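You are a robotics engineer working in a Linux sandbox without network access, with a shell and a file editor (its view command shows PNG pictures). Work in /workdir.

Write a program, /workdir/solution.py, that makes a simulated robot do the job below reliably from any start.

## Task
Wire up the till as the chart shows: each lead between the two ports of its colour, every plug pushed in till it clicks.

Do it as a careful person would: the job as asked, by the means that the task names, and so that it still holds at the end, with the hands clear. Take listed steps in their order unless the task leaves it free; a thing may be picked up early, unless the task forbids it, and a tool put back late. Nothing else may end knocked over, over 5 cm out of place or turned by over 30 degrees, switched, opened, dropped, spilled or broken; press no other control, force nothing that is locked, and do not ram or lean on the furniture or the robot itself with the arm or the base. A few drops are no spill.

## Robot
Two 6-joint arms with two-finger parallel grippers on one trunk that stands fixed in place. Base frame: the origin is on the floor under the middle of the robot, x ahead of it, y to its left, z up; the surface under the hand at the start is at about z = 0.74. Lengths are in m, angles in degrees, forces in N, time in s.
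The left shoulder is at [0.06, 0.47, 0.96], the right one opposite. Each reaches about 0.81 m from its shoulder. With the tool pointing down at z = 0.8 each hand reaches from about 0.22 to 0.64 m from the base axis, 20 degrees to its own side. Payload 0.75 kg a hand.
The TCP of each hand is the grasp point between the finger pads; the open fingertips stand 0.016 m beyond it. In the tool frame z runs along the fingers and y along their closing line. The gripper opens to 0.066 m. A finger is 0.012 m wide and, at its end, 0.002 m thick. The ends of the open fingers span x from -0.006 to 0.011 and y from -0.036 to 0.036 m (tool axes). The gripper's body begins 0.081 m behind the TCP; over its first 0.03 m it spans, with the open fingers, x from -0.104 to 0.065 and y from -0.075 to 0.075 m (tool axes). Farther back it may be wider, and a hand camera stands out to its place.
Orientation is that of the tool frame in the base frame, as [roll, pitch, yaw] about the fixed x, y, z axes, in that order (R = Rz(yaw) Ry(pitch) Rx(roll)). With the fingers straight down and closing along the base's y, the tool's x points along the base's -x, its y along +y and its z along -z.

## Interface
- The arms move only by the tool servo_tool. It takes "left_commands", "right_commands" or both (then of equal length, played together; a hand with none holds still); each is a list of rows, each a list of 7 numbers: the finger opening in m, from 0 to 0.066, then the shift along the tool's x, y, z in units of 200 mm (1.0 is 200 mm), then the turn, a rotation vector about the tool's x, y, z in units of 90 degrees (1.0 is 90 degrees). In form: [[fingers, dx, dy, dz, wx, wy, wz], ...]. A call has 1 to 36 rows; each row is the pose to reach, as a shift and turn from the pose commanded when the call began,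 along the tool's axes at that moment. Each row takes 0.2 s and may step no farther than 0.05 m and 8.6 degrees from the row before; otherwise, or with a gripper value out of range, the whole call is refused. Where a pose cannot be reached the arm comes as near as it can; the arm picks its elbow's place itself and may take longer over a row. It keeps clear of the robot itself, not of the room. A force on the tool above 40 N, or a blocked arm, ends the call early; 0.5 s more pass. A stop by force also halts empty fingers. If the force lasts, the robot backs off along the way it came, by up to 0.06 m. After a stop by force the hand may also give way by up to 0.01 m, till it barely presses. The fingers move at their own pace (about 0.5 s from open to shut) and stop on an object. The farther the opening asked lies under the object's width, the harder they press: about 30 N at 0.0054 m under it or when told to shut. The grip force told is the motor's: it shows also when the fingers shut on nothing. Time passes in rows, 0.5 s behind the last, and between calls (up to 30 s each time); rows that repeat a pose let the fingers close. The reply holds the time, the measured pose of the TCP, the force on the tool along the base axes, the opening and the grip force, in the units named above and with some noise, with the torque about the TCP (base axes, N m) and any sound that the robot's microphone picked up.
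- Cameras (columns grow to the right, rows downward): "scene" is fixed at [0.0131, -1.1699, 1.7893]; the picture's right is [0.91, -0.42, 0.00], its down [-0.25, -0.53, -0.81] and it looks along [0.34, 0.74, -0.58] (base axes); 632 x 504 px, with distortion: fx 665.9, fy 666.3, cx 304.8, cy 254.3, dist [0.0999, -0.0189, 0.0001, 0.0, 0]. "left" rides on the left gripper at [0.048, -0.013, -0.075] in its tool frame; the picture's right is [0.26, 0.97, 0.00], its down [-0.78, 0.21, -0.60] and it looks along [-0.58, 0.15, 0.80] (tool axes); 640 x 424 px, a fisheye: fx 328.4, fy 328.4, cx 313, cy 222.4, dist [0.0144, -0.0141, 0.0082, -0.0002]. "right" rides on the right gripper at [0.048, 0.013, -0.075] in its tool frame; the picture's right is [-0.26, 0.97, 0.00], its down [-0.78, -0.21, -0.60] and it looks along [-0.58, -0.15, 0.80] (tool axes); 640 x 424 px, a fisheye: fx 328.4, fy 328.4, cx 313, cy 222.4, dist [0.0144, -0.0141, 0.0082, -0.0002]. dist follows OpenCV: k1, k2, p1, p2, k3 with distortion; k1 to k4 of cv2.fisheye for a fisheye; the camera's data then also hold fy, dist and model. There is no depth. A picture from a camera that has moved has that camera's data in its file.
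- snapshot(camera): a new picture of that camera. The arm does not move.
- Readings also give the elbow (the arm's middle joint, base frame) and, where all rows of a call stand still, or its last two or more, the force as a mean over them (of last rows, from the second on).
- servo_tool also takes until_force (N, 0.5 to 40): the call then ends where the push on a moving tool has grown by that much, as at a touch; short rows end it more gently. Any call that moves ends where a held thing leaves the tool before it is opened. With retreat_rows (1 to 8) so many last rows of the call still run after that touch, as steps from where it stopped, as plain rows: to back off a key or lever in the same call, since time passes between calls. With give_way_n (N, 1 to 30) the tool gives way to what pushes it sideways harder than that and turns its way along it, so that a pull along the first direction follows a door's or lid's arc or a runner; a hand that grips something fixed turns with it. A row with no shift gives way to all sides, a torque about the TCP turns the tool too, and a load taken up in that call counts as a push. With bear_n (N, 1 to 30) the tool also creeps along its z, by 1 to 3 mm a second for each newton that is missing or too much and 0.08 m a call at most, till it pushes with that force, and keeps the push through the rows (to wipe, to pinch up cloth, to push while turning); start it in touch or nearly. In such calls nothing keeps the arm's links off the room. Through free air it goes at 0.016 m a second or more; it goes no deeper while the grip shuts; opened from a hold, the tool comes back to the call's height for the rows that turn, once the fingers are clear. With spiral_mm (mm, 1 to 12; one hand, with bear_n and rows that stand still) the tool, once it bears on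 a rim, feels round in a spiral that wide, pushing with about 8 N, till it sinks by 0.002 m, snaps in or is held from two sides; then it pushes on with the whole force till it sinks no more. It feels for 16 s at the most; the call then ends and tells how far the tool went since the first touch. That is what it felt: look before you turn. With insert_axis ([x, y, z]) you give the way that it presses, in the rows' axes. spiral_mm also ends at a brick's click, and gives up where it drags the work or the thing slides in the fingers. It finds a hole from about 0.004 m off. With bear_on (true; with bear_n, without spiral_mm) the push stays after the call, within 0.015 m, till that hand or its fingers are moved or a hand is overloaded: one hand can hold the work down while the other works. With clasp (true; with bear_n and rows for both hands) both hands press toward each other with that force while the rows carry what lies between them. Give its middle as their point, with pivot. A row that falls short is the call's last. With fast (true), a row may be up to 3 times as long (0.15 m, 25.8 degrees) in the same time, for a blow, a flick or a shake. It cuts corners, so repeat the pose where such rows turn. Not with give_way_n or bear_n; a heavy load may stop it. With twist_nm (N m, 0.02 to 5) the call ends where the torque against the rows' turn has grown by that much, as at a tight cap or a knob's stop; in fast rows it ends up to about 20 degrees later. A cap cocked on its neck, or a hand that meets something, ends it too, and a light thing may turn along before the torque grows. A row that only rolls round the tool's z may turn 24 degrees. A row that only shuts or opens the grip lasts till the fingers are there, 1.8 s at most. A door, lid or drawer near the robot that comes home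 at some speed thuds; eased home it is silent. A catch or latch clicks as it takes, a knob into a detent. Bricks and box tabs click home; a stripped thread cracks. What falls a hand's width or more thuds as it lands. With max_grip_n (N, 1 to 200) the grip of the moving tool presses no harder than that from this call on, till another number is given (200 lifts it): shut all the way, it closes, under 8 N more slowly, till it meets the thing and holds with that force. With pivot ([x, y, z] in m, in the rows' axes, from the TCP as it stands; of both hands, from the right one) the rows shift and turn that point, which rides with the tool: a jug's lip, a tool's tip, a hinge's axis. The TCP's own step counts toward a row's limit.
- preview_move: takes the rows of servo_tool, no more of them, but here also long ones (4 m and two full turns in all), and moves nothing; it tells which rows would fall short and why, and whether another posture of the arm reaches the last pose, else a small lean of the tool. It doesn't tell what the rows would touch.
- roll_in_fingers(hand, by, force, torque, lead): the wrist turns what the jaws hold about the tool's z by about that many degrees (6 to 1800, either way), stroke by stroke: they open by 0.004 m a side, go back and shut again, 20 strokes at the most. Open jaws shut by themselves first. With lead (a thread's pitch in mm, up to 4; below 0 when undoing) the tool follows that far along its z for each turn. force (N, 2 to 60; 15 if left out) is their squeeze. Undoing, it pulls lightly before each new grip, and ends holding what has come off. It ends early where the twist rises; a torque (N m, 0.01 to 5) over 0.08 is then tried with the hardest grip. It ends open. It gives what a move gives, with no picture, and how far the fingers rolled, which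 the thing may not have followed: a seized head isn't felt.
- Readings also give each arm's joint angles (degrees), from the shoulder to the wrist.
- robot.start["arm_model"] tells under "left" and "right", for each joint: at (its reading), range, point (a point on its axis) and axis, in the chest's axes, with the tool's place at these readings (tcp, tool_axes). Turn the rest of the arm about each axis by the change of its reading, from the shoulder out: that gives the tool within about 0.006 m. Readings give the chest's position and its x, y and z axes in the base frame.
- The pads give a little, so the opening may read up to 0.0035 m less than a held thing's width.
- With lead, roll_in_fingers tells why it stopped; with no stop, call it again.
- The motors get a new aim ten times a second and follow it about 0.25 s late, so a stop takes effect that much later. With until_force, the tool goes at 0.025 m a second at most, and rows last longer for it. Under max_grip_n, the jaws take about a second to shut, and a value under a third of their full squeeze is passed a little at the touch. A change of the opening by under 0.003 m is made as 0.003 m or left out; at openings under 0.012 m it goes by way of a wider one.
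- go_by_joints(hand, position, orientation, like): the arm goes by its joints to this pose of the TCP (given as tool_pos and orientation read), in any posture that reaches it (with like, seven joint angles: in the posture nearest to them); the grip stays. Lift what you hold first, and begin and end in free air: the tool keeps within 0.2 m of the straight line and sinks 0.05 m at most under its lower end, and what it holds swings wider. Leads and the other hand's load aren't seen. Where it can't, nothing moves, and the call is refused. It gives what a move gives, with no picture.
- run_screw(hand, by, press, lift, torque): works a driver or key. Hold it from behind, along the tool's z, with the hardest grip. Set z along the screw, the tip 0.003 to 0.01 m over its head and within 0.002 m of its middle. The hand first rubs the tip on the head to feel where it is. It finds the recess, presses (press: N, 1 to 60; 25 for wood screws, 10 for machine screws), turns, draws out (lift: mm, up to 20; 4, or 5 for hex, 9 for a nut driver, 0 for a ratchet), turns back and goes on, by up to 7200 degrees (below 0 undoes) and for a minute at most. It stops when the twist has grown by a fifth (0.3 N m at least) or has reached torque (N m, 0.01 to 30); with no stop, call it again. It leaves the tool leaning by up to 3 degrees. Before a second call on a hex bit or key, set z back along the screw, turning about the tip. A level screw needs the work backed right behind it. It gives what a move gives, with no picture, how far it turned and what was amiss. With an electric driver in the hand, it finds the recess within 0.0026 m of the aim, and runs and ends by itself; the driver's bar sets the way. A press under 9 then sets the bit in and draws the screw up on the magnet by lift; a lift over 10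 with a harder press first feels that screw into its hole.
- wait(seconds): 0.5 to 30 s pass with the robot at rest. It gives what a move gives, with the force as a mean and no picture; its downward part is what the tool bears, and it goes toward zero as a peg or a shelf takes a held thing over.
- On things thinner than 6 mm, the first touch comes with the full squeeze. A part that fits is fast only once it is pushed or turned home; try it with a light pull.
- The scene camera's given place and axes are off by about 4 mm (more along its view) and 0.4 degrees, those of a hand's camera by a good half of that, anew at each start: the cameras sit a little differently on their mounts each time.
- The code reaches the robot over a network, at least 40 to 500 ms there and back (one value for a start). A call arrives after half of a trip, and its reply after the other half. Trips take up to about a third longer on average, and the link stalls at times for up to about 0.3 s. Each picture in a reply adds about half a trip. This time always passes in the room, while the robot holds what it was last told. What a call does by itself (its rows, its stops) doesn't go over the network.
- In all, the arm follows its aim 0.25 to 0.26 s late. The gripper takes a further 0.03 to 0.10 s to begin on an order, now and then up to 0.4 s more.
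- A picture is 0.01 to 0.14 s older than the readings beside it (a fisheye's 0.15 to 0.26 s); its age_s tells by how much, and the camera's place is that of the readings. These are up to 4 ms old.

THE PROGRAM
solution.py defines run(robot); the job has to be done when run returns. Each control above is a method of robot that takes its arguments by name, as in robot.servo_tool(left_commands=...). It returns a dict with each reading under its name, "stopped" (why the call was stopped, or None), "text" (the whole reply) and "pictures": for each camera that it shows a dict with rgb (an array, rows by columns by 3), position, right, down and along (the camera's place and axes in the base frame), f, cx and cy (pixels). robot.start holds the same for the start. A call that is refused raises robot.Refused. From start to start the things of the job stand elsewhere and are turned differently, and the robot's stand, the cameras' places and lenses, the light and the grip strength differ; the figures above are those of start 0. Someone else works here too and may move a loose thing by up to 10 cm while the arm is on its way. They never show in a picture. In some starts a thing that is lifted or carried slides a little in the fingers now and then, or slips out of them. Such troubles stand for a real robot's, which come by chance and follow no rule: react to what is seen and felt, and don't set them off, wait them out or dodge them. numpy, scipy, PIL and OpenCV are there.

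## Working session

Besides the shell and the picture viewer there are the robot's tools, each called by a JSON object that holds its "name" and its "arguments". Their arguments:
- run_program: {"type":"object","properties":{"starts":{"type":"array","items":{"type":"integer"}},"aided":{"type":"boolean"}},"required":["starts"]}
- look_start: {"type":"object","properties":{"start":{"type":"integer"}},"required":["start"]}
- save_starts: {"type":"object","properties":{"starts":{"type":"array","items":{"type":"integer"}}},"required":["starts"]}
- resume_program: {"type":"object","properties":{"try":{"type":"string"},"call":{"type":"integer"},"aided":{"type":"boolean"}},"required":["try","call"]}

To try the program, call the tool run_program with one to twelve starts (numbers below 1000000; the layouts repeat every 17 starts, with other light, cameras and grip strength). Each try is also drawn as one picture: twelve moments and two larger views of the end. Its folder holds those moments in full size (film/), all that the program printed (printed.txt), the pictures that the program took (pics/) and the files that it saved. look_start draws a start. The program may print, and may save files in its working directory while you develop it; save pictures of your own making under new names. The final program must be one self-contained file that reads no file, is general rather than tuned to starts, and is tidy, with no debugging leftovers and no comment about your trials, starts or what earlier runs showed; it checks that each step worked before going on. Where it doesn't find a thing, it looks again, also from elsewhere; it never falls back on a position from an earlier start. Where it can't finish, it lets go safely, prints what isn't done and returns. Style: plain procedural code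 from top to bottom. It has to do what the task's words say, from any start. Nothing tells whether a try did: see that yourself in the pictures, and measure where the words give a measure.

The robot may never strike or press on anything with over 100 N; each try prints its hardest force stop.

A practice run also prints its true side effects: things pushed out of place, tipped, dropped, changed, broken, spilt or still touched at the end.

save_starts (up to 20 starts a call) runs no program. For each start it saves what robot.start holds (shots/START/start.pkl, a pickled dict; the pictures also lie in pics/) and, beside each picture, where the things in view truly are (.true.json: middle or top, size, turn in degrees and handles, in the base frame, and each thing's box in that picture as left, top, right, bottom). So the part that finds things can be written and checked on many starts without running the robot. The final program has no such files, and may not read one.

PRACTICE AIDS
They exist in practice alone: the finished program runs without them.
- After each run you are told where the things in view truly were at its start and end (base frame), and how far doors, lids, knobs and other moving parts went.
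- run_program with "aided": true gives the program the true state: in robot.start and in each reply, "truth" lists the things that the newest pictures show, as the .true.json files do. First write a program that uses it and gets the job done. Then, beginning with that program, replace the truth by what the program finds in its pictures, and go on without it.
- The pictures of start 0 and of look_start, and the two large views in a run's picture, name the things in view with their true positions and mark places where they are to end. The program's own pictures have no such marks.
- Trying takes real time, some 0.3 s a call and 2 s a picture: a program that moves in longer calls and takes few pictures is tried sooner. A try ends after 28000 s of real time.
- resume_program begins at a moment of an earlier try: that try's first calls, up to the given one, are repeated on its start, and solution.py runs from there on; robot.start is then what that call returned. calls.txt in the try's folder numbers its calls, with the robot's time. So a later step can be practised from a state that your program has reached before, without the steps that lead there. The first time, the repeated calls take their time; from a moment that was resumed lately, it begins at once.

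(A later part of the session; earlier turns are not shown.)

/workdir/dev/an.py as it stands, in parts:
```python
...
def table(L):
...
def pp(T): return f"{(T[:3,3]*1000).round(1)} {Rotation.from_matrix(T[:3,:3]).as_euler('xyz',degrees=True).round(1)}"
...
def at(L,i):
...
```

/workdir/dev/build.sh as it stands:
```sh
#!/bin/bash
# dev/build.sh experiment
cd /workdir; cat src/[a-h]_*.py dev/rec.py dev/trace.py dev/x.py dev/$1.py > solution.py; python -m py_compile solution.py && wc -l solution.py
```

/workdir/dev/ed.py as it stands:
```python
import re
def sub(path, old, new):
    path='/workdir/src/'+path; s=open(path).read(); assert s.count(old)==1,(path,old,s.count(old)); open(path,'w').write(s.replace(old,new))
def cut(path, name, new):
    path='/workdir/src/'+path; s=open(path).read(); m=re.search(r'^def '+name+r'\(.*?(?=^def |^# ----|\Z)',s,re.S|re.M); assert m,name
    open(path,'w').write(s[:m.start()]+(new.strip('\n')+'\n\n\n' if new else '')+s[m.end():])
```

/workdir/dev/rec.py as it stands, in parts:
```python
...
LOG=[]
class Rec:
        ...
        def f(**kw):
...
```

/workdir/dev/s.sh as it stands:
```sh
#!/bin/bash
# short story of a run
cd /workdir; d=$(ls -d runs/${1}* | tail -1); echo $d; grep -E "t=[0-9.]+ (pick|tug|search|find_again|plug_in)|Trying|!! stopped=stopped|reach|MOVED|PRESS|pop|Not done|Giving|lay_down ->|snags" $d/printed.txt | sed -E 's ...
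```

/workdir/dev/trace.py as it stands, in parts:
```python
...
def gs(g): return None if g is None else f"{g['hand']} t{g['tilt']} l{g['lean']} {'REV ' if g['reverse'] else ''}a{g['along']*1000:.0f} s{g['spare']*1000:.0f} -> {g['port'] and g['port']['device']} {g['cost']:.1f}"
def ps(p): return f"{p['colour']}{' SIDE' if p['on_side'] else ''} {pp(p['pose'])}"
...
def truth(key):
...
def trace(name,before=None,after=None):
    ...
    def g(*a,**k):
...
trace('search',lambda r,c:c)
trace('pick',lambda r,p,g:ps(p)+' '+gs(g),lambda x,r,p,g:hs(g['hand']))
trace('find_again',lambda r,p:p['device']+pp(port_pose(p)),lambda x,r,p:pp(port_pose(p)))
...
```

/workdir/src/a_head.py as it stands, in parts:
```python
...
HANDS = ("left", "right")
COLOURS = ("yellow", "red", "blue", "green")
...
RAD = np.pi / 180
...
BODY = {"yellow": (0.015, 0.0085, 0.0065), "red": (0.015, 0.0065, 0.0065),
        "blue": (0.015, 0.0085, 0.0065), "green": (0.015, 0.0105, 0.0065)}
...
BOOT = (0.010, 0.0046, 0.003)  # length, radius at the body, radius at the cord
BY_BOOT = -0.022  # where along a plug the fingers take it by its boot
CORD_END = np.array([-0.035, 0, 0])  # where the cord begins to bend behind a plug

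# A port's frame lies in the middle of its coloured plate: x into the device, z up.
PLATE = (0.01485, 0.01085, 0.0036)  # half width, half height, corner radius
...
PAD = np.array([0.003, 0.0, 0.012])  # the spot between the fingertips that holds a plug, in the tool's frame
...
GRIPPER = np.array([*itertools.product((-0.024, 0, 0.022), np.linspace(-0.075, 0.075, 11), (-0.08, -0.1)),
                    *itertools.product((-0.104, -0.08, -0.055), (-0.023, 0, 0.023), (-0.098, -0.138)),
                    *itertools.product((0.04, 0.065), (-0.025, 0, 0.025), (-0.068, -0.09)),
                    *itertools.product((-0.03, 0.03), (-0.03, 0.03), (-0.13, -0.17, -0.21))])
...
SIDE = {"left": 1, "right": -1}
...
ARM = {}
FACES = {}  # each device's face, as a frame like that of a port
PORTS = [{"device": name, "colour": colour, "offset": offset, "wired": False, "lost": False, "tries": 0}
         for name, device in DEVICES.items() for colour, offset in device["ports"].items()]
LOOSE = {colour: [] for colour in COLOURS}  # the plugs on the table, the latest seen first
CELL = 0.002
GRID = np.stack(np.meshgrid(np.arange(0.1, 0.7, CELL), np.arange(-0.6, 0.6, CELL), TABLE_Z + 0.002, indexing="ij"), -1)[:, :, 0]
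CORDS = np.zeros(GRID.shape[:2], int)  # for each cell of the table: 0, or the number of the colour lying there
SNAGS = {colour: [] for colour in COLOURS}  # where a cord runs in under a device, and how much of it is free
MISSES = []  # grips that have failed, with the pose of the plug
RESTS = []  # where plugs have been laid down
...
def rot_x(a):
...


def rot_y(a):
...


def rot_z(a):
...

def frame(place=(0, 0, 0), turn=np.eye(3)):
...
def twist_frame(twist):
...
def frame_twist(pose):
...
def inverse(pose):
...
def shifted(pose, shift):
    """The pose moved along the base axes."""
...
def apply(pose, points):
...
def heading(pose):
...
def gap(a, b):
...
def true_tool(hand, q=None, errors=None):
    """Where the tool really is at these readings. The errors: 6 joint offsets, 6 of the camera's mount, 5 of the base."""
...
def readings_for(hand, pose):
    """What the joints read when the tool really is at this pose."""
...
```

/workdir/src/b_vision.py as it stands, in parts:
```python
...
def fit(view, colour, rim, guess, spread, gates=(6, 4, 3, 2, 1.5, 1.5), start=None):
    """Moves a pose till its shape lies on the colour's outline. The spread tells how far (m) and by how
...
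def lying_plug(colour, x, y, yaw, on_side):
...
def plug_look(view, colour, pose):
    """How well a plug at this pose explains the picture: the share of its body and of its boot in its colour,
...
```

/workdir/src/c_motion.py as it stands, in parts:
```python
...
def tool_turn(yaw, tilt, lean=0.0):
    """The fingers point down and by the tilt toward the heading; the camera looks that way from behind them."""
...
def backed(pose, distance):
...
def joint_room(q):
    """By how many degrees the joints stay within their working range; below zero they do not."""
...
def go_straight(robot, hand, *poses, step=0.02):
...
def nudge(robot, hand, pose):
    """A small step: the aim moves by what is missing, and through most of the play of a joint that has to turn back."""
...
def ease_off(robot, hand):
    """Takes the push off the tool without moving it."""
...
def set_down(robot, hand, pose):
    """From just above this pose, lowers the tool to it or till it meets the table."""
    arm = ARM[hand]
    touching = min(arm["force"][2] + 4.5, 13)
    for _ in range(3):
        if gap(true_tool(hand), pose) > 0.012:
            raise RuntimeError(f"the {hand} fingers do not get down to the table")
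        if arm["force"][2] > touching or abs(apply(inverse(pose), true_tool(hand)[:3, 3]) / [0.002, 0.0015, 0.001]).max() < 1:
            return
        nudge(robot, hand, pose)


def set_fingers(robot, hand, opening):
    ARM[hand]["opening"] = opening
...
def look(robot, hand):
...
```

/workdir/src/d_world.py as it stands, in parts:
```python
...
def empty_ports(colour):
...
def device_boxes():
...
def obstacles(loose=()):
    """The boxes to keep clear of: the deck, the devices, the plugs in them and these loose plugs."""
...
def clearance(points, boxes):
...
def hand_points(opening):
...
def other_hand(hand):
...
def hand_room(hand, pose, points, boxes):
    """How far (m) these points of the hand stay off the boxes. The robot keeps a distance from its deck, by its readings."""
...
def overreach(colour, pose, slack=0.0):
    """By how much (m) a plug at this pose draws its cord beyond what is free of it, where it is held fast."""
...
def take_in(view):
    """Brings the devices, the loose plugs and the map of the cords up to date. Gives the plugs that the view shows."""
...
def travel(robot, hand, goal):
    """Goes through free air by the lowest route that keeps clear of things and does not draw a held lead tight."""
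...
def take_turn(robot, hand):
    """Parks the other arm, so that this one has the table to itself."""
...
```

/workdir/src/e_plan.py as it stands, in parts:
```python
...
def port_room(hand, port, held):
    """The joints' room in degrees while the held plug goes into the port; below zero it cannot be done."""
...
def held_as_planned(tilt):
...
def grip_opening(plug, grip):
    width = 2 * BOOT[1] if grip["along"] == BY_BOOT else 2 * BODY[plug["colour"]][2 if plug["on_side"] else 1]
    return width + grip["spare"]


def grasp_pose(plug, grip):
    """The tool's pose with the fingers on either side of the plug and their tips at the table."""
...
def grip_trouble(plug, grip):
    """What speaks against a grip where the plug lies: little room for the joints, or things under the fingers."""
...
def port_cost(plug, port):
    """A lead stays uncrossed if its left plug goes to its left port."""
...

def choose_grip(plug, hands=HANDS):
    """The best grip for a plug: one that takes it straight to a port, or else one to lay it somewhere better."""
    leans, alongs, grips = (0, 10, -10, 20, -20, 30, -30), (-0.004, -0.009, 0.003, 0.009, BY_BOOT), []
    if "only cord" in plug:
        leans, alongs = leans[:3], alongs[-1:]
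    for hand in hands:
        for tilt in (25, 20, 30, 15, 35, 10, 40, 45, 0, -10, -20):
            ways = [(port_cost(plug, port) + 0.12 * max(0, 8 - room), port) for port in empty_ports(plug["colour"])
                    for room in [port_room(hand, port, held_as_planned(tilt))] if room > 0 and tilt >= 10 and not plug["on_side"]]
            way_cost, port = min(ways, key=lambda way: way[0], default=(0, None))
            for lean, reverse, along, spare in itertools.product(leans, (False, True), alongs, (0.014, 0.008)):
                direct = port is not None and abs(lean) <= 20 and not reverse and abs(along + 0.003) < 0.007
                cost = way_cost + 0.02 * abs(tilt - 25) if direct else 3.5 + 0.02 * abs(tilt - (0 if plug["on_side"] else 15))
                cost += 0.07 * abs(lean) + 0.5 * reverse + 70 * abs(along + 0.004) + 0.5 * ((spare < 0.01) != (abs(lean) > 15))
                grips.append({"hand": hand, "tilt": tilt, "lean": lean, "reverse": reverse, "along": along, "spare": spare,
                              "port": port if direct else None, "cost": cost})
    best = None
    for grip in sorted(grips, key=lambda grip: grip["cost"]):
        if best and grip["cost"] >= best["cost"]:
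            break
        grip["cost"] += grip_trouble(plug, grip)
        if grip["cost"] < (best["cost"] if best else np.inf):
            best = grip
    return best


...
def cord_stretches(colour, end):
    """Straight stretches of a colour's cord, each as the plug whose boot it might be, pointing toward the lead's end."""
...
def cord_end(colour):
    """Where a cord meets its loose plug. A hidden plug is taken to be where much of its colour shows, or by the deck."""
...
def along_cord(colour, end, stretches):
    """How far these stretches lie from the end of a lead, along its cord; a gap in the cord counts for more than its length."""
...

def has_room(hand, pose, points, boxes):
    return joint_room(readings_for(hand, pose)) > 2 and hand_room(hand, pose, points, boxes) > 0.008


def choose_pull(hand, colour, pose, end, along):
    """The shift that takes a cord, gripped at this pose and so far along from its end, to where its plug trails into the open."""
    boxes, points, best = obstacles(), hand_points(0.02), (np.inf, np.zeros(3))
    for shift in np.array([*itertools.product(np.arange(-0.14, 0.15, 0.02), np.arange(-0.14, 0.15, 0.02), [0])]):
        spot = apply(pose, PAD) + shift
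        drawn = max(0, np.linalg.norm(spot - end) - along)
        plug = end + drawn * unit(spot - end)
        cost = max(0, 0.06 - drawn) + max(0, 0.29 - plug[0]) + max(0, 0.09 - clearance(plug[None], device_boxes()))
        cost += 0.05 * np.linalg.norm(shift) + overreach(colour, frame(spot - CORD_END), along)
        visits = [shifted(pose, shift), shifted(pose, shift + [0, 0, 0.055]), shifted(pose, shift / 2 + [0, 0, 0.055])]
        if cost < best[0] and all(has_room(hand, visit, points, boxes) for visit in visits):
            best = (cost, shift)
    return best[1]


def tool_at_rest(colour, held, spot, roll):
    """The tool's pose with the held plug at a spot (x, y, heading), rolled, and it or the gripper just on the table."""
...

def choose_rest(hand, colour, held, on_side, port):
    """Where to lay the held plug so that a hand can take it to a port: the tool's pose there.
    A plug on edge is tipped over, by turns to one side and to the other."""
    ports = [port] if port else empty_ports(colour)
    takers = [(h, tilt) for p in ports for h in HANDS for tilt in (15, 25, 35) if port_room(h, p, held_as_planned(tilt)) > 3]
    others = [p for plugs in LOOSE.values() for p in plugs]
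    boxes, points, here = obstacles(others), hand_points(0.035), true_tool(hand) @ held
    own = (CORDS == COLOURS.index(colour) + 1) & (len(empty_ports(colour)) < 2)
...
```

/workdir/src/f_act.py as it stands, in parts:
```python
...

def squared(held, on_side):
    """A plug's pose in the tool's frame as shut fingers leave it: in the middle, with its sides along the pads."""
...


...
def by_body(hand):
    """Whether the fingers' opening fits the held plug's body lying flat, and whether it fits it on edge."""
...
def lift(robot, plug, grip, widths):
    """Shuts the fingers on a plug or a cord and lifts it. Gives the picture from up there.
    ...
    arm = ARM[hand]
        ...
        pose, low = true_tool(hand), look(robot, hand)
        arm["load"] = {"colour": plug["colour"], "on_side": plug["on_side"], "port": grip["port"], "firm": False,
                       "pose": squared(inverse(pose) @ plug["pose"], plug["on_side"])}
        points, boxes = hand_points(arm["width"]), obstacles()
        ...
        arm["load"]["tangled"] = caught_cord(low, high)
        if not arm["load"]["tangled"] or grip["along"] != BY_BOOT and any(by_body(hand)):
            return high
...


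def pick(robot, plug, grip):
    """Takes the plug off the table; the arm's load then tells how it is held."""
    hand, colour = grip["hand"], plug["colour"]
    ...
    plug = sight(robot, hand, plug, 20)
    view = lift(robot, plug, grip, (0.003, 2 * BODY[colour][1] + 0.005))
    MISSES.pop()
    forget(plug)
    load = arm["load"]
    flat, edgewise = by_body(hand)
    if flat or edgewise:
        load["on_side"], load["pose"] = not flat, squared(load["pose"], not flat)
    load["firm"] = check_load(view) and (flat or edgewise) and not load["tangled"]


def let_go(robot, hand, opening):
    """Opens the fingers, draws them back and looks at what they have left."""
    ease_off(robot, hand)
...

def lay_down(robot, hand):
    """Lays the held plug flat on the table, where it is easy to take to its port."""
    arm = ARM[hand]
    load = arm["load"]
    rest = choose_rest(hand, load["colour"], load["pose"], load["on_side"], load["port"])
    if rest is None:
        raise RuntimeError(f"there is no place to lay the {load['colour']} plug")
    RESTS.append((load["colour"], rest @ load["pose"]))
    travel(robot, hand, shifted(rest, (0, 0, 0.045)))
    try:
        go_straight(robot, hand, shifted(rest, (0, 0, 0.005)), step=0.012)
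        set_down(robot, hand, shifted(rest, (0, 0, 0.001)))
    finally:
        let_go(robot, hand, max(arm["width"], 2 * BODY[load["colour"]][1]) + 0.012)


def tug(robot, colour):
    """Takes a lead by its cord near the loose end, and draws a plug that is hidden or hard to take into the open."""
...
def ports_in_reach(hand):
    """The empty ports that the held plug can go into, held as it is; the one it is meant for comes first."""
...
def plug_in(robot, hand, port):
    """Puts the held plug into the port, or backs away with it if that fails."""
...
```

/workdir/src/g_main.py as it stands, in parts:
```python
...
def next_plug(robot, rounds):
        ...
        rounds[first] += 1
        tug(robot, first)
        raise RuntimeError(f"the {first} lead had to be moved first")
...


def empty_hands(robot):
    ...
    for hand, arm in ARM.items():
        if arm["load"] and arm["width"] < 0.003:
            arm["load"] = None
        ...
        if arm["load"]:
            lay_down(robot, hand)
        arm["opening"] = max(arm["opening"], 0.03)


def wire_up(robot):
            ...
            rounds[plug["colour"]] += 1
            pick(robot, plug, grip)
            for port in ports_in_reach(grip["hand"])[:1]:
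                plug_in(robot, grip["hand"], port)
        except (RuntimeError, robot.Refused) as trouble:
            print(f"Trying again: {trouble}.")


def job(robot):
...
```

View /workdir/out/a.png

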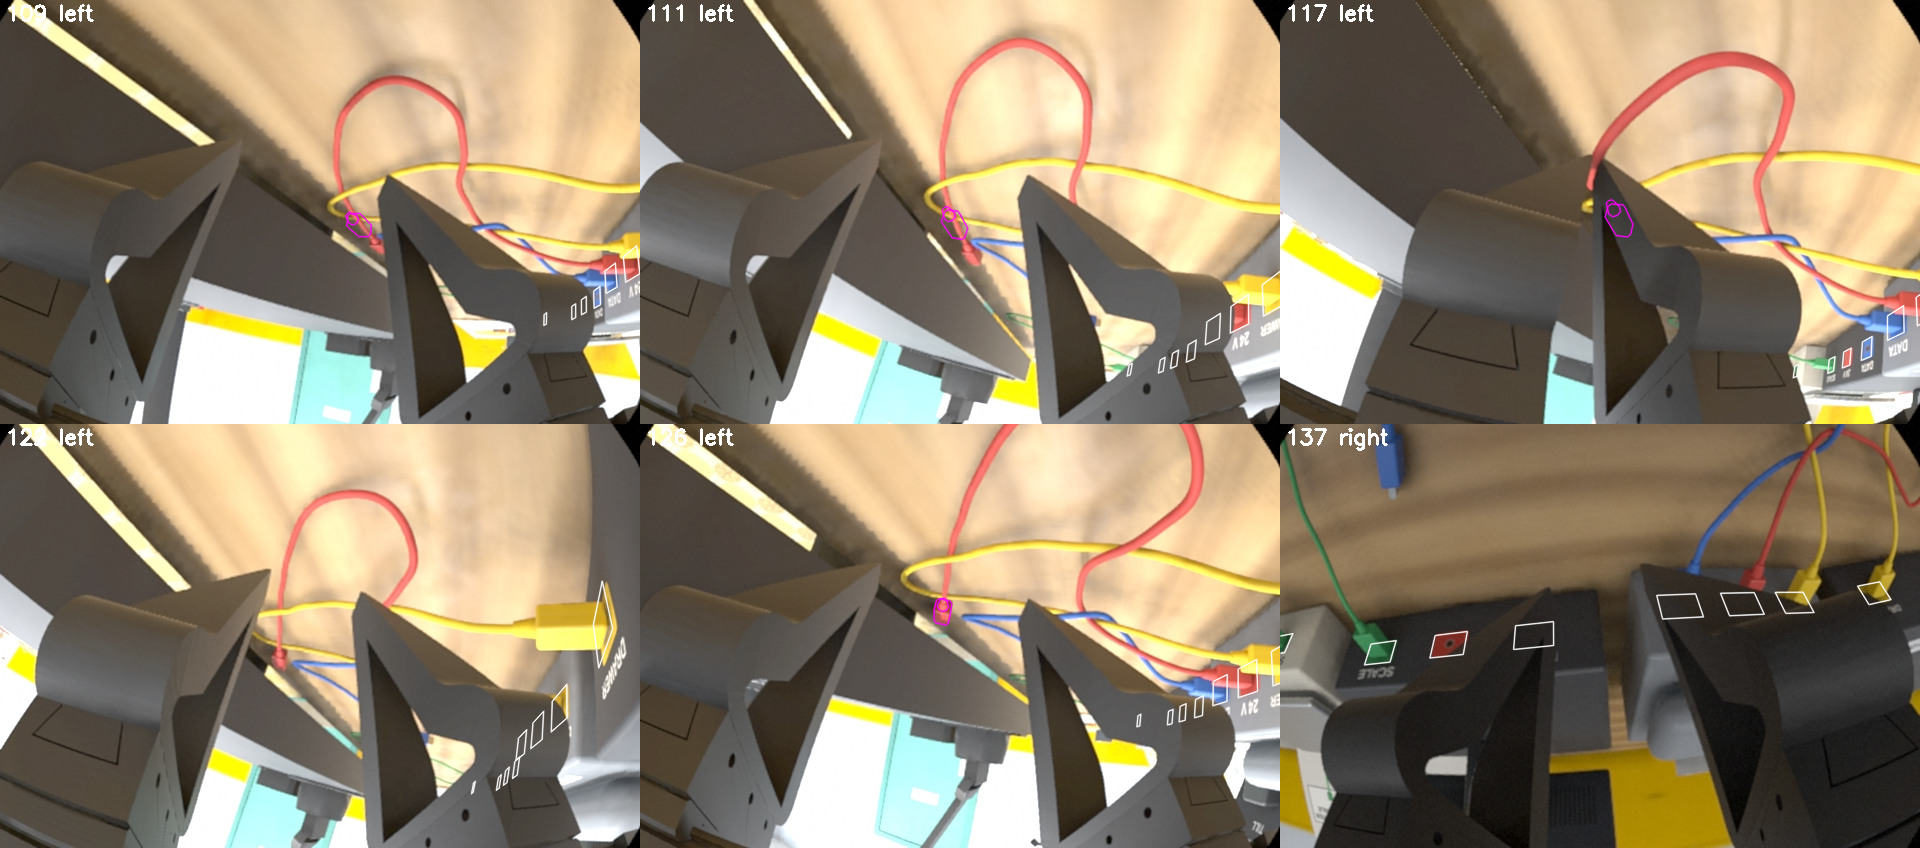

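```bash
cd /workdir && cat > dev/p71.py <<'E'
exec(open('/workdir/dev/ed.py').read())
sub('a_head.py','''BY_BOOT = -0.022  # where along a plug the fingers take it by its boot
''','''BY_BOOT = -0.022  # where along a plug the fingers take it by its boot
BY_CORD = -0.04  # and by its cord, to leave its body free for the other hand
CORD_WIDTHS = (0.0008, 0.011)  # between what openings the fingers hold a cord
''')
sub('c_motion.py','''        if arm["force"][2] > touching or abs(apply(inverse(pose), true_tool(hand)[:3, 3]) / [0.002, 0.0015, 0.001]).max() < 1:
            return
        nudge(robot, hand, pose)
''','''        if arm["force"][2] > touching or abs(apply(inverse(pose), true_tool(hand)[:3, 3]) / [0.002, 0.0015, 0.001]).max() < 1:
            break
        nudge(robot, hand, pose)
    if arm["force"][2] > touching + 4:
        ease_off(robot, hand)
''')
sub('e_plan.py','if grip["along"] == BY_BOOT else','if grip["along"] <= BY_BOOT else')
cut('e_plan.py','choose_grip','''
def tilts_to_take(hand, colour):
    """The tilts at which this hand can take a plug from the other one and on to a port."""
    return [tilt for tilt in (15, 20, 25, 30) if any(port_room(hand, port, held_as_planned(tilt)) > 3 for port in empty_ports(colour))]


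def choose_grip(plug, hands=HANDS):
    """The best grip for a plug: one that takes it straight to a port, or to the other hand if it is on edge,
    or else one to lay it somewhere better."""
    leans, alongs, grips = (0, 10, -10, 20, -20, 30, -30), (-0.004, -0.009, 0.003, 0.009, BY_BOOT), []
    if "only cord" in plug:
        leans, alongs = leans[:3], alongs[-1:]
    for hand in hands:
        passes = plug["on_side"] and tilts_to_take(other_hand(hand), plug["colour"])
        for tilt, lean, spare in itertools.product((45, 40, 35) if passes else (), leans[:5], (0.014, 0.008)):
            grips.append({"hand": hand, "tilt": tilt, "lean": lean, "reverse": False, "along": BY_CORD, "spare": spare,
                          "port": None, "cost": 0.05 * (45 - tilt) + 0.07 * abs(lean) + 0.5 * (spare < 0.01)})
        for tilt in (25, 20, 30, 15, 35, 10, 40, 45, 0, -10, -20):
            ways = [(port_cost(plug, port) + 0.12 * max(0, 8 - room), port) for port in empty_ports(plug["colour"])
                    for room in [port_room(hand, port, held_as_planned(tilt))] if room > 0 and tilt >= 10 and not plug["on_side"]]
            way_cost, port = min(ways, key=lambda way: way[0], default=(0, None))
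            for lean, reverse, along, spare in itertools.product(leans, (False, True), alongs, (0.014, 0.008)):
                direct = port is not None and abs(lean) <= 20 and not reverse and abs(along + 0.003) < 0.007
                cost = way_cost + 0.02 * abs(tilt - 25) if direct else 3.5 + 0.02 * abs(tilt - (0 if plug["on_side"] else 15))
                cost += 0.07 * abs(lean) + 0.5 * reverse + 70 * abs(along + 0.004) + 0.5 * ((spare < 0.01) != (abs(lean) > 15))
                grips.append({"hand": hand, "tilt": tilt, "lean": lean, "reverse": reverse, "along": along, "spare": spare,
                              "port": port if direct else None, "cost": cost})
    best = None
    for grip in sorted(grips, key=lambda grip: grip["cost"]):
        if best and grip["cost"] >= best["cost"]:
            break
        grip["cost"] += grip_trouble(plug, grip)
        if grip["cost"] < (best["cost"] if best else np.inf):
            best = grip
    return best
''')
cut('e_plan.py','choose_pull','')
sub('e_plan.py','''def has_room(hand''','''def choose_stretch(colour, hands):
    """A stretch of cord near the loose end of a lead, the grip for it, and how far it lies from that end."""
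    end = cord_end(colour)
    stretches = cord_stretches(colour, end)
    choices = [(grip["cost"] + 30 * abs(along - 0.04), stretch, grip, along)
               for stretch, along in zip(stretches, along_cord(colour, end, stretches)) if along < 0.25
               for grip in [choose_grip(stretch, hands)] if grip]
    if not choices:
        LOOSE[colour].clear()
        raise RuntimeError(f"the {colour} lead cannot be taken")
    return min(choices, key=lambda choice: choice[0])[1:]


def has_room(hand''')
cut('e_plan.py','choose_rest','''
def choose_rest(hand):
    """Where to lay the held plug so that a hand can take it on toward a port: the tool's pose there.
    A plug on edge is tipped over, by turns to one side and to the other."""
    load = ARM[hand]["load"]
    colour, on_side, held = load["colour"], load["on_side"], load["pose"] @ frame((load["ahead"], 0, 0))
    ports = [load["port"]] if load["port"] else empty_ports(colour)
    takers = [(h, tilt) for p in ports for h in HANDS for tilt in (15, 25, 35) if port_room(h, p, held_as_planned(tilt)) > 3]
    if on_side:
        takers = [(h, 40) for h in HANDS if tilts_to_take(other_hand(h), colour)] or takers
    others = [p for plugs in LOOSE.values() for p in plugs]
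    boxes, points, here = obstacles(others), hand_points(0.035), true_tool(hand) @ held
    own = (CORDS == COLOURS.index(colour) + 1) & (len(empty_ports(colour)) < 2)
    space = ndimage.distance_transform_edt((CORDS == 0) | own) * CELL
    yaws, spots = np.r_[-135, -90, -60:61:20, 90, 135, 180] * RAD, []
    for x, y, yaw in itertools.product(np.arange(0.27, 0.48, 0.02), np.arange(-0.4, 0.36, 0.02), yaws):
        plug = lying_plug(colour, x, y, yaw, False)
        axis = apply(plug, np.array([[a, 0, 0] for a in (-0.04, -0.02, 0, 0.02)]))
        cells = np.round((axis[:, :2] - GRID[0, 0, :2]) / CELL).astype(int)
        cost = 100 * max(0, 0.035 - space[cells[:, 0], cells[:, 1]].min()) + 4 * gap(plug, here) + 15 * max(0, 0.32 + load["ahead"] / 2 - x)
        cost += 80 * overreach(colour, plug @ frame((-load["ahead"], 0, 0)), 0.04 + load["ahead"] / 2)
        cost += 0.5 * np.arccos(np.clip(plug[:3, 0] @ here[:3, 0], -1, 1)) + 4 * (abs(yaw) > 65 * RAD)
        cost += 1.5 * sum(gap(plug, rest) < 0.035 for laid, rest in RESTS if laid == colour)
        spots.append((cost, (x, y, yaw), plug, axis))
    over = 48 * RAD * (-1) ** sum(laid == colour for laid, _ in RESTS)
    rolls, best = [(over, 0), (-over, 3), (0, 5)] if on_side else [(0, 0)], (np.inf, None)
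    for cost, spot, plug, axis in sorted(spots, key=lambda s: s[0]):
        if cost >= best[0]:
            break
        cost += 80 * max(0, 0.045 - clearance(axis, boxes)) + 60 * max(0, 0.07 - clearance(axis, device_boxes()))
        if cost >= best[0]:
            continue
        rooms = [min(joint_room(readings_for(h, plug @ frame(turn=rot_z(swerve)) @ inverse(held_as_planned(tilt))))
                     for swerve in (-0.6, 0.6)) for h, tilt in takers]
        cost += 0.3 * np.clip(12 - max(rooms, default=0), 0, 20)
        for roll, more in rolls:
            pose = tool_at_rest(colour, held, spot, roll + on_side * np.sign(here[2, 1]) * np.pi / 2)
            visits = [pose, backed(pose, 0.03), backed(pose, 0.07), shifted(pose, (0, 0, 0.025)), shifted(pose, (0, 0, 0.05))]
            if cost + more < best[0] and all(has_room(hand, visit, points, boxes) for visit in visits):
                best = (cost + more, pose)
    if best[1] is None:
        raise RuntimeError(f"there is no place to lay the {colour} plug")
    RESTS.append((colour, best[1] @ held))
    return best[1]


def choose_meeting(giver):
    """Where the hands meet, each leaning out to its own side, to pass on a plug that is held on edge:
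    the plug's pose there, in the giver's tool frame, and in the taker's."""
    load, taker = ARM[giver]["load"], other_hand(giver)
    given = load["pose"] @ frame(turn=rot_x(np.pi * (load["pose"][1, 1] * SIDE[giver] * SIDE[taker] > 0)))
    taken = shifted(held_as_planned(min(tilts_to_take(taker, load["colour"]))), (0.002, 0, -0.003))
    boxes, points, here, best = obstacles(), hand_points(0.03), true_tool(giver) @ given, (np.inf, None)
    for x, y, z, yaw, pitch, roll in itertools.product((0.29, 0.33, 0.37), (-0.14, -0.07, 0, 0.07, 0.14), (0.83, 0.87),
                                                       (-30, 0, 30), (20, 40), (30, 45, 60)):
        plug = frame((x, y, z), rot_z(yaw * RAD) @ rot_y(pitch * RAD) @ rot_x(SIDE[giver] * roll * RAD))
        visits = [(hand, backed(plug @ inverse(held), back)) for hand, held in ((giver, given), (taker, taken)) for back in (0, 0.07)]
        room = min(joint_room(readings_for(hand, pose)) for hand, pose in visits)
        cost = 0.2 * max(0, 15 - room) + 4 * gap(plug, here) + 80 * overreach(load["colour"], plug, 0.03) + 0.02 * abs(roll - 45)
        if room > 2 and cost < best[0] and all(hand_room(hand, pose, points, boxes) > 0.015 for hand, pose in visits):
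            best = (cost, plug)
    if best[1] is None:
        raise RuntimeError(f"the hands have no room to pass on the {load['colour']} plug")
    return best[1], given, taken
''')
sub('f_act.py','''def squared(held''','''def sight_in_air(view, colour, guess):
    """The pose of a plug that is held by its cord near this pose."""
    fits = []
    for turn in itertools.product((0, -25, 25), (0, -15, 15), (0, -15, 15)):
        swung = guess @ twist_frame(np.r_[CORD_END, np.array(turn) * RAD]) @ frame(-CORD_END)
        pose, rim = fit(view, colour, plug_rim, guess, (0.003, 0.003, 0.003, 6, 6, 6), (12, 8, 5, 3, 2, 1.5), swung)
        fits.append((rim + 0.03 * plug_look(view, colour, pose)[0], pose))
    merit, pose = max(fits, key=lambda f: f[0])
    if merit < 0.07:
        raise RuntimeError(f"the {colour} plug does not show in the air")
    return pose


def squared(held''')
sub('f_act.py','''"port": grip["port"], "firm": False,
''','''"port": grip["port"], "firm": False, "ahead": 0.0,
''')
sub('f_act.py','grip["along"] != BY_BOOT and any','grip["along"] > BY_BOOT and any')
sub('f_act.py','''    view = lift(robot, plug, grip, (0.003, 2 * BODY[colour][1] + 0.005))
''','''    view = lift(robot, plug, grip, CORD_WIDTHS if grip["along"] == BY_CORD else (0.003, 2 * BODY[colour][1] + 0.005))
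''')
sub('f_act.py','''    """Takes the plug off the table; the arm's load then tells how it is held."""''','''    """Takes the plug off the table. Gives the hand that then has it; that arm's load tells how it is held."""''')
sub('f_act.py','''    load = arm["load"]
    flat, edgewise = by_body(hand)
''','''    if grip["along"] == BY_CORD:
        hand = hand_over(robot, hand)
        view = look(robot, hand)
    load = ARM[hand]["load"]
    flat, edgewise = by_body(hand)
''')
sub('f_act.py','''and not load["tangled"]


''','''and not load["tangled"]
    return hand


''')
sub('f_act.py','''def pick(robot''','''def hand_over(robot, giver):
    """Passes a plug that is on edge, and held by its cord, to the other hand, which takes it by its wide sides. Gives that hand."""
    taker, load = other_hand(giver), ARM[giver]["load"]
    colour, (plug, given, taken) = load["colour"], choose_meeting(giver)
    opening = ARM[taker]["opening"] = 2 * BODY[colour][1] + 0.014
    travel(robot, giver, plug @ inverse(given))
    plug = sight_in_air(look(robot, giver), colour, true_tool(giver) @ given)
    travel(robot, taker, backed(plug @ inverse(taken), 0.07))
    try:
        for back in (0.025, 0.003):
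            plug = sight_in_air(look(robot, taker), colour, plug)
            go_straight(robot, taker, backed(plug @ inverse(taken), back), step=0.008)
        nudge(robot, taker, plug @ inverse(taken))
        set_fingers(robot, taker, 0.0)
        ARM[taker]["load"] = dict(load, on_side=False, pose=squared(inverse(true_tool(taker)) @ plug, False))
        if not by_body(taker)[0]:
            raise RuntimeError(f"the {taker} fingers did not shut on the {colour} plug's wide sides")
    except RuntimeError:
        let_go(robot, taker, opening)
        raise
    let_go(robot, giver, 0.016)
    take_turn(robot, taker)
    return taker


def pick(robot''')
cut('f_act.py','lay_down','''
def lay_down(robot, hand):
    """Lays the held plug on the table, where it is easy to take to its port."""
    arm = ARM[hand]
    take_turn(robot, hand)
    rest = choose_rest(hand)
    travel(robot, hand, shifted(rest, (0, 0, 0.045)))
    try:
        go_straight(robot, hand, shifted(rest, (0, 0, 0.005)), step=0.012)
        set_down(robot, hand, shifted(rest, (0, 0, 0.001)))
    finally:
        let_go(robot, hand, max(arm["width"], 2 * BODY[arm["load"]["colour"]][1]) + 0.012)
''')
cut('f_act.py','tug','''
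def fetch(robot, colour):
    """Takes a lead by its cord near the loose end, and lays a plug that is hidden or hard to take in the open."""
    hands = HANDS
    for _ in range(2):
        stretch, grip, along = choose_stretch(colour, hands)
        hands = hand, = [grip["hand"]]
        take_turn(robot, hand)
        ARM[hand]["opening"] = 0.05
        travel(robot, hand, backed(grasp_pose(stretch, grip), 0.07))
        take_in(look(robot, hand))
    MISSES.append((stretch["pose"], grip))
    seen = [other for other in cord_stretches(colour, apply(stretch["pose"], np.array([0.1, 0, 0])))
            if gap(other["pose"], stretch["pose"]) < 0.012]
    if not seen:
        raise RuntimeError(f"the {colour} cord is not where it was")
    stretch = min(seen, key=lambda other: gap(other["pose"], stretch["pose"]))
    ARM[hand]["opening"] = grip_opening(stretch, grip)
    lift(robot, stretch, grip, CORD_WIDTHS)
    LOOSE[colour].clear()
    ARM[hand]["load"]["ahead"] = min(along, 0.12)
    lay_down(robot, hand)
''')
sub('g_main.py','tug(robot, first)','fetch(robot, first)')
sub('g_main.py','arm["width"] < 0.003:','arm["width"] < CORD_WIDTHS[0]:')
sub('g_main.py','''            pick(robot, plug, grip)
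            for port in ports_in_reach(grip["hand"])[:1]:
                plug_in(robot, grip["hand"], port)
''','''            hand = pick(robot, plug, grip)
            for port in ports_in_reach(hand)[:1]:
                plug_in(robot, hand, port)
''')
E
python dev/p71.py && cat > dev/full.py <<'E'
_send=send
def send(*a,**k):
    if len(LOG)>CAP: raise SystemError('budget')
    return _send(*a,**k)
CAP=900
trace('fetch',lambda r,c:c,lambda x,r,c:[ps(p) for p in LOOSE[c]])
trace('inspect',None,lambda x,r:[p['wired'] for p in PORTS])
def main(robot): job(robot)
_cc=caught_cord
def caught_cord(*a):
    x=_cc(*a)
    if x: print('    caught_cord')
    return x
trace('find_snags',None,lambda x,*a:{c:s for c,s in SNAGS.items() if s})
trace('choose_stretch',None,lambda x,c,h:f'{ps(x[0])} {gs(x[1])} along {x[2]:.3f}')
trace('choose_rest',None,lambda x,h:pp(RESTS[-1][1]))
trace('choose_meeting',None,lambda x,h:pp(x[0]))
trace('sight_in_air',None,lambda x,v,c,g:f"{v['hand']} {pp(x)} {(frame_twist(inverse(g)@x)*[1e3,1e3,1e3,1/RAD,1/RAD,1/RAD]).round(1)} {truth(c+' plug') or ''}")
E
sed -i "s/lambda x,r,p,g:hs(g\['hand'\])/lambda x,r,p,g:x+' '+hs(x)/" dev/trace.py; sed -i 's/pick|tug|search/pick|fetch|search/' dev/s.sh
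cat > dev/t72.py <<'E'
exec(open('dev/an.py').read())
import time
L=load('045_start2'); at(L,428)
for c in LOOSE:
  for p in LOOSE[c]:
    t=time.time(); g=choose_grip(p); print(ps(p),gs(g),time.time()-t)
    if p['on_side']:
        h=g['hand']; T=grasp_pose(p,g); ARM[h]['joints']=readings_for(h,shifted(T,(0,0,0.05)))
        ARM[h]['load']={'colour':c,'on_side':True,'pose':squared(inverse(T)@p['pose'],True),'ahead':0,'port':None}
        print(ARM[h]['load']['pose'])
        t=time.time(); P,G,A=choose_meeting(h); print(pp(P),pp(P@inverse(G)),pp(P@inverse(A)),time.time()-t, cdist(apply(P@inverse(G),hand_points(0.003)),apply(P@inverse(A),hand_points(0.031))).min())
E
cat dev/lib.py | head -5; python dev/t72.py
```

```text
import pickle, time, json, glob, sys
for _f in sorted(glob.glob('/workdir/src/[a-h]_*.py')): exec(compile(open(_f).read(),_f,'exec'))
np.set_printoptions(precision=4,suppress=True,linewidth=200)
def draw(view,rgb,plugs=(),ports=()):
    im=np.ascontiguousarray(rgb[:,:,::-1])
red [182.1 109.3 749.8] [ -0.3   2.5 -93.9] None 2.4434027671813965
```

```bash
cd /workdir && sed -i 's/at(L,428)/at(L,429)/' dev/t72.py && python dev/t72.py
```

```text
red [182.1 109.3 749.8] [ -0.3   2.5 -93.9] None 2.293569326400757
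blue SIDE [ 269.5 -131.2  748.4] [ 90.1  -0.3 -55. ] right t-10 l0 a-9 s14 -> None 4.6 0.18417596817016602
[[-0.9838  0.1791  0.     -0.0052]
 [ 0.      0.     -1.      0.    ]
 [-0.1791 -0.9838 -0.      0.0068]
 [ 0.      0.      0.      1.    ]]Traceback (most recent call last):
  File "/workdir/dev/t72.py", line 11, in <module>
    t=time.time(); P,G,A=choose_meeting(h); print(pp(P),pp(P@inverse(G)),pp(P@inverse(A)),time.time()-t, cdist(apply(P@inverse(G),hand_points(0.003)),apply(P@inverse(A),hand_points(0.031))).min())
                         ~~~~~~~~~~~~~~^^^
  File "/workdir/src/e_plan.py", line 222, in choose_meeting
    taken = shifted(held_as_planned(min(tilts_to_take(taker, load["colour"]))), (0.002, 0, -0.003))
                                    ~~~^^^^^^^^^^^^^^^^^^^^^^^^^^^^^^^^^^^^^^
ValueError: min() iterable argument is empty
```

```bash
cd /workdir && grep -c "" src/*.py && cat > dev/t72.py <<'E'
exec(open('dev/an.py').read())
import time
L=load('045_start2'); at(L,429)
p=LOOSE['blue'][0]; c='blue'
for k in range(3):
    g=choose_grip(p); print(ps(p),gs(g))
    h=g['hand']; T=grasp_pose(p,g); ARM[h]['joints']=readings_for(h,shifted(T,(0,0,0.05)))
    ARM[h]['load']={'colour':c,'on_side':True,'pose':squared(inverse(T)@p['pose'],True),'ahead':0,'port':None}
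    if g['along']==BY_CORD:
        t=time.time(); P,G,A=choose_meeting(h); print(pp(P),pp(P@inverse(G)),pp(P@inverse(A)),time.time()-t, cdist(apply(P@inverse(G),hand_points(0.003)),apply(P@inverse(A),hand_points(0.031))).min()); break
    LOOSE[c]=[]; t=time.time(); choose_rest(h); R=RESTS[-1][1]; print('rest',pp(R),time.time()-t); p=dict(p,pose=lying_plug(c,R[0,3],R[1,3],heading(R),True)); LOOSE[c]=[p]
s,g,a=choose_stretch('red',HANDS); print(ps(s),gs(g),a)
h=g['hand']; T=grasp_pose(s,g); ARM[h]['joints']=readings_for(h,shifted(T,(0,0,0.05)))
ARM[h]['load']={'colour':'red','on_side':False,'pose':squared(inverse(T)@s['pose'],False),'ahead':min(a,0.12),'port':None}; LOOSE['red']=[]
t=time.time(); T2=choose_rest(h); print(pp(T),'->',pp(T2),pp(RESTS[-1][1]),time.time()-t)
E
python dev/t72.py
```

```text
src/a_head.py:235
src/b_vision.py:358
src/c_motion.py:125
src/d_world.py:234
src/e_plan.py:250
src/f_act.py:447
src/g_main.py:82
blue SIDE [ 269.5 -131.2  748.4] [ 90.1  -0.3 -55. ] right t-10 l0 a-9 s14 -> None 4.6
rest [290.   40.  755.1] [138.   0.   0.] 0.5716419219970703
blue SIDE [290.   40.  748.5] [90.  0.  0.] left t0 l0 a-4 s14 -> None 3.5
rest [270.  -40.  755.1] [ 42.   0. -20.] 1.0372140407562256
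blue SIDE [270.  -40.  748.5] [ 90.   0. -20.] left t0 l0 a3 s14 -> None 4.0
rest [330.   0. 749.] [ 90.   0. -60.] 1.262819766998291Traceback (most recent call last):
  File "/workdir/dev/t72.py", line 12, in <module>
    s,g,a=choose_stretch('red',HANDS); print(ps(s),gs(g),a)
          ~~~~~~~~~~~~~~^^^^^^^^^^^^^
  File "/workdir/src/e_plan.py", line 156, in choose_stretch
    raise RuntimeError(f"the {colour} lead cannot be taken")
RuntimeError: the red lead cannot be taken
```

```bash
cd /workdir && cat > dev/p72.py <<'E'
exec(open('/workdir/dev/ed.py').read())
sub('e_plan.py','''    takers = [(h, tilt) for p in ports for h in HANDS for tilt in (15, 25, 35) if port_room(h, p, held_as_planned(tilt)) > 3]
    if on_side:
        takers = [(h, 40) for h in HANDS if tilts_to_take(other_hand(h), colour)] or takers
''','''    takers = [(h, grip) for p in ports for h in HANDS for grip in map(held_as_planned, (15, 25, 35)) if port_room(h, p, grip) > 3]
    if on_side:
        takers = [(h, held_as_planned(40, BY_CORD)) for h in HANDS if tilts_to_take(other_hand(h), colour)] or takers
''')
sub('e_plan.py','''        rooms = [min(joint_room(readings_for(h, plug @ frame(turn=rot_z(swerve)) @ inverse(held_as_planned(tilt))))
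                     for swerve in (-0.6, 0.6)) for h, tilt in takers]
''','''        rooms = [min(min(joint_room(readings_for(h, pose)), 700 * clearance(apply(pose, GRIPPER), boxes))
                     for swerve in (-0.6, 0.6) for pose in [plug @ frame(turn=rot_z(swerve)) @ inverse(grip)]) for h, grip in takers]
''')
cut('e_plan.py','held_as_planned','''
def held_as_planned(tilt, along=-0.004):
    """A plug's pose in the tool's frame, when the fingers have it at this tilt and this spot."""
    return inverse(frame([along, 0, 0] - tool_turn(0, tilt * RAD) @ PAD, tool_turn(0, tilt * RAD)))
''')
sub('e_plan.py','shifted(held_as_planned(min(tilts_to_take(taker, load["colour"]))), (0.002, 0, -0.003))','shifted(held_as_planned(min(tilts_to_take(taker, load["colour"])), -0.002), (0, 0, -0.003))')
E
python dev/p72.py; sed -i "s/^s,g,a=choose_stretch/L=load('064'); at(L,112); s,g,a=choose_stretch/" dev/t72.py; python dev/t72.py
```

```text
blue SIDE [ 269.5 -131.2  748.4] [ 90.1  -0.3 -55. ] right t-10 l0 a-9 s14 -> None 4.6
rest [330.   60.  755.1] [138.   0. -20.] 1.7664964199066162
blue SIDE [330.   60.  748.5] [ 90.   0. -20.] left t20 l0 a-4 s14 -> None 3.9
rest [ 330.  -120.   755.1] [ 42.   0. -20.] 1.768002986907959
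blue SIDE [ 330.  -120.   748.5] [ 90.   0. -20.] right t0 l0 a-4 s14 -> None 4.0
rest [310.    0.  755.1] [138.   0.   0.] 1.7047176361083984
red [227.  241.7 745.5] [   0.    0. -149.] left t15 l0 a-22 s14 -> None 4.8 0.1531467194863044
[246.  253.1 756.5] [180.  15.  31.] -> [278.9  63.2 758. ] [180.  15. 120.] [350. -60. 747.] [  0.   0. -60.] 0.38483166694641113
```

```bash
cd /workdir && cat > dev/t73.py <<'E'
exec(open('dev/an.py').read())
L=load('045_start2'); at(L,429); LOOSE['blue']=[]
print({n:pp(f) for n,f in FACES.items()})
for h in HANDS:
  print(h,tilts_to_take(h,'blue'))
for tilt in (45,35,25):
  print('tilt',tilt)
  for y in (0.1,0.05,0,-0.05,-0.1):
    row=[]
    for x in (0.3,0.34,0.38):
      r=[]
      for yaw in (-60,-40,-20,0,20):
        p={'colour':'blue','on_side':True,'pose':lying_plug('blue',x,y,yaw*RAD,True)}
        g={'hand':'left','tilt':tilt,'lean':0,'reverse':False,'along':BY_CORD,'spare':0.014}
        T=grasp_pose(p,g); pts=np.vstack([hand_points(0.023)-[0,0,b] for b in (0,0.035,0.07)])
        r.append('%d/%d'%(min(joint_room(readings_for('left',backed(T,b))) for b in (0,0.07)),1000*hand_room('left',T,pts,obstacles())))
      row.append(' '.join(f'{s:7}' for s in r))
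    print(f'{y:5}',' | '.join(row))
E
python dev/t73.py
```

```text
{'cash drawer': '[400.2 312.1 785.8] [ 0.   0.  10.3]', 'printer': '[419.4  84.5 785.8] [ 0.   0.  -3.5]', 'till': '[ 432.4 -142.1  786.5] [ 0.   0.  -0.3]', 'scale': '[ 396.5 -383.3  785.7] [ 0.   0.  -1.9]'}
left []
right [15, 20, 25, 30]
tilt 45
  0.1 -64/-14 -31/-27 10/-28  29/-28  22/-28  | -54/13  -39/-11 5/-22   28/-22  21/-22  | -43/6   -46/20  1/0     27/-5   20/0   
 0.05 -68/-14 -19/-26 21/-28  24/-28  16/-28  | -60/13  -26/-11 17/-22  23/-21  15/-22  | -49/6   -31/19  15/0    22/-4   13/0   
    0 -60/-14 -5/-26  25/-28  18/-28  8/-28   | -68/14  -9/-10  25/-21  17/-22  6/-23   | -53/4   -13/16  22/0    16/-4   4/0    
-0.05 -48/-14 11/-25  20/-28  10/-28  -6/-27  | -61/14  9/-10   19/-21  9/-22   -9/-23  | -59/1   7/23    17/0    8/-4    -16/1  
 -0.1 -23/-14 15/-24  13/-28  0/-28   -17/-27 | -34/15  12/-9   12/-21  -1/-23  -17/-27 | -60/5   9/23    10/1    -4/-3   -16/-9 
tilt 35
  0.1 -60/-7  -16/-24 16/-23  29/-23  26/-22  | -43/29  -22/7   14/-13  27/-12  25/-10  | -20/4   -26/17  11/18   26/15   23/19  
 0.05 -71/-7  6/-23   19/-23  27/-22  20/-22  | -45/30  2/7     16/-12  26/-12  18/-10  | -9/5    0/14    14/18   24/16   16/20  
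    0 -40/-7  7/-23   23/-22  21/-22  12/-22  | -38/30  4/8     20/-12  19/-11  10/-9   | -6/3    2/11    19/19   18/16   8/21   
-0.05 -5/-6   10/-22  21/-22  13/-21  0/-21   | -5/31   8/9     20/-11  11/-11  -2/-9   | -2/3    7/22    18/20   9/17    -8/22  
 -0.1 0/-5    15/-22  13/-21  2/-21   -16/-21 | 1/31    14/10   12/-11  0/-10   -16/-12 | 4/13    14/35   9/21    -4/18   -16/15 
tilt 25
  0.1 -8/5    0/-7    12/-22  25/-21  29/-20  | -4/31   -1/28   11/8    24/7    27/9    | 0/0     0/10    10/25   24/34   25/22  
 0.05 -3/4    4/-7    17/-22  29/-21  23/-20  | 0/28    4/28    16/9    27/7    21/10   | 3/1     5/7     16/22   25/31   18/25  
    0 2/4     10/-6   23/-21  22/-21  15/-20  | 4/25    10/29   23/9    20/8    13/10   | 8/0     11/4    23/19   18/31   10/41  
-0.05 8/5     17/-5   21/-21  14/-20  3/-19   | 11/33   17/30   19/10   12/9    0/11    | 14/0    18/21   16/38   9/45    -5/48  
 -0.1 16/5    18/-5   12/-20  2/-20   -16/-21 | 18/35   16/30   10/11   -1/9    -16/6   | 15/9    13/34   7/48    -7/46   -16/37 
```

```bash
cd /workdir && cat > dev/p73.py <<'E'
exec(open('/workdir/dev/ed.py').read())
sub('a_head.py','BY_CORD = -0.04 ','BY_CORD = -0.045 ')
sub('e_plan.py','itertools.product((45, 40, 35) if passes else ()','itertools.product((35, 30, 25, 20) if passes else ()')
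sub('e_plan.py','0.05 * (45 - tilt)','0.05 * (35 - tilt)')
sub('e_plan.py','held_as_planned(40, BY_CORD)','held_as_planned(25, BY_CORD)')
E
python dev/p73.py; python dev/t72.py
```

```text
blue SIDE [ 269.5 -131.2  748.4] [ 90.1  -0.3 -55. ] left t20 l-20 a-45 s14 -> None 2.2
[ 290. -140.  830.] [45. 40. -0.] [ 260.9 -130.1  867.3] [-143.3  -25.  -164.8] [ 293.2 -146.7  836. ] [141.8 -28.7 168. ] 0.1451244354248047 0.013295796005276143
red [227.  241.7 745.5] [   0.    0. -149.] left t15 l0 a-22 s14 -> None 4.8 0.1531467194863044
[246.  253.1 756.5] [180.  15.  31.] -> [278.9  63.2 758. ] [180.  15. 120.] [350. -60. 747.] [  0.   0. -60.] 0.43526220321655273
```

```bash
cd /workdir && cat > dev/p74.py <<'E'
exec(open('/workdir/dev/ed.py').read())
sub('e_plan.py','if passes else (), leans[:5], (0.014, 0.008)):','if passes else (), (0, -10, 10, -20 * SIDE[hand]), (0.014, 0.008)):')
sub('e_plan.py','load["pose"][1, 1] * SIDE[giver] * SIDE[taker] > 0','load["pose"][1, 2] * SIDE[giver] > 0')
sub('f_act.py','''        arm["load"] = {"colour": plug["colour"], "on_side": plug["on_side"], "port": grip["port"], "firm": False, "ahead": 0.0,
                       "pose": squared(inverse(pose) @ plug["pose"], plug["on_side"])}
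''','''        held = inverse(pose) @ plug["pose"]
        arm["load"] = {"colour": plug["colour"], "on_side": plug["on_side"], "port": grip["port"], "firm": False, "ahead": 0.0,
                       "pose": shifted(held, (0, -held[1, 3], 0)) if grip["along"] == BY_CORD else squared(held, plug["on_side"])}
''')
E
python dev/p74.py; sed -i "s/'pose':squared(inverse(T)@p\['pose'\],True)/'pose':inverse(T)@p['pose']/" dev/t72.py; python dev/t72.py; dev/build.sh e29
```

```text
blue SIDE [ 269.5 -131.2  748.4] [ 90.1  -0.3 -55. ] left t20 l-20 a-45 s14 -> None 2.2
[ 330. -140.  870.] [ 45.  40. -30.] [ 308.9 -113.2  904.2] [-126.9  -29.8  170.7] [ 329.4 -147.4  876. ] [141.8 -28.7 138. ] 0.14893007278442383 0.0203024319289391
red [227.  241.7 745.5] [   0.    0. -149.] left t15 l0 a-22 s14 -> None 4.8 0.1531467194863044
[246.  253.1 756.5] [180.  15.  31.] -> [278.9  63.2 758. ] [180.  15. 120.] [350. -60. 747.] [  0.   0. -60.] 0.4283115863800049
1841 solution.py
```

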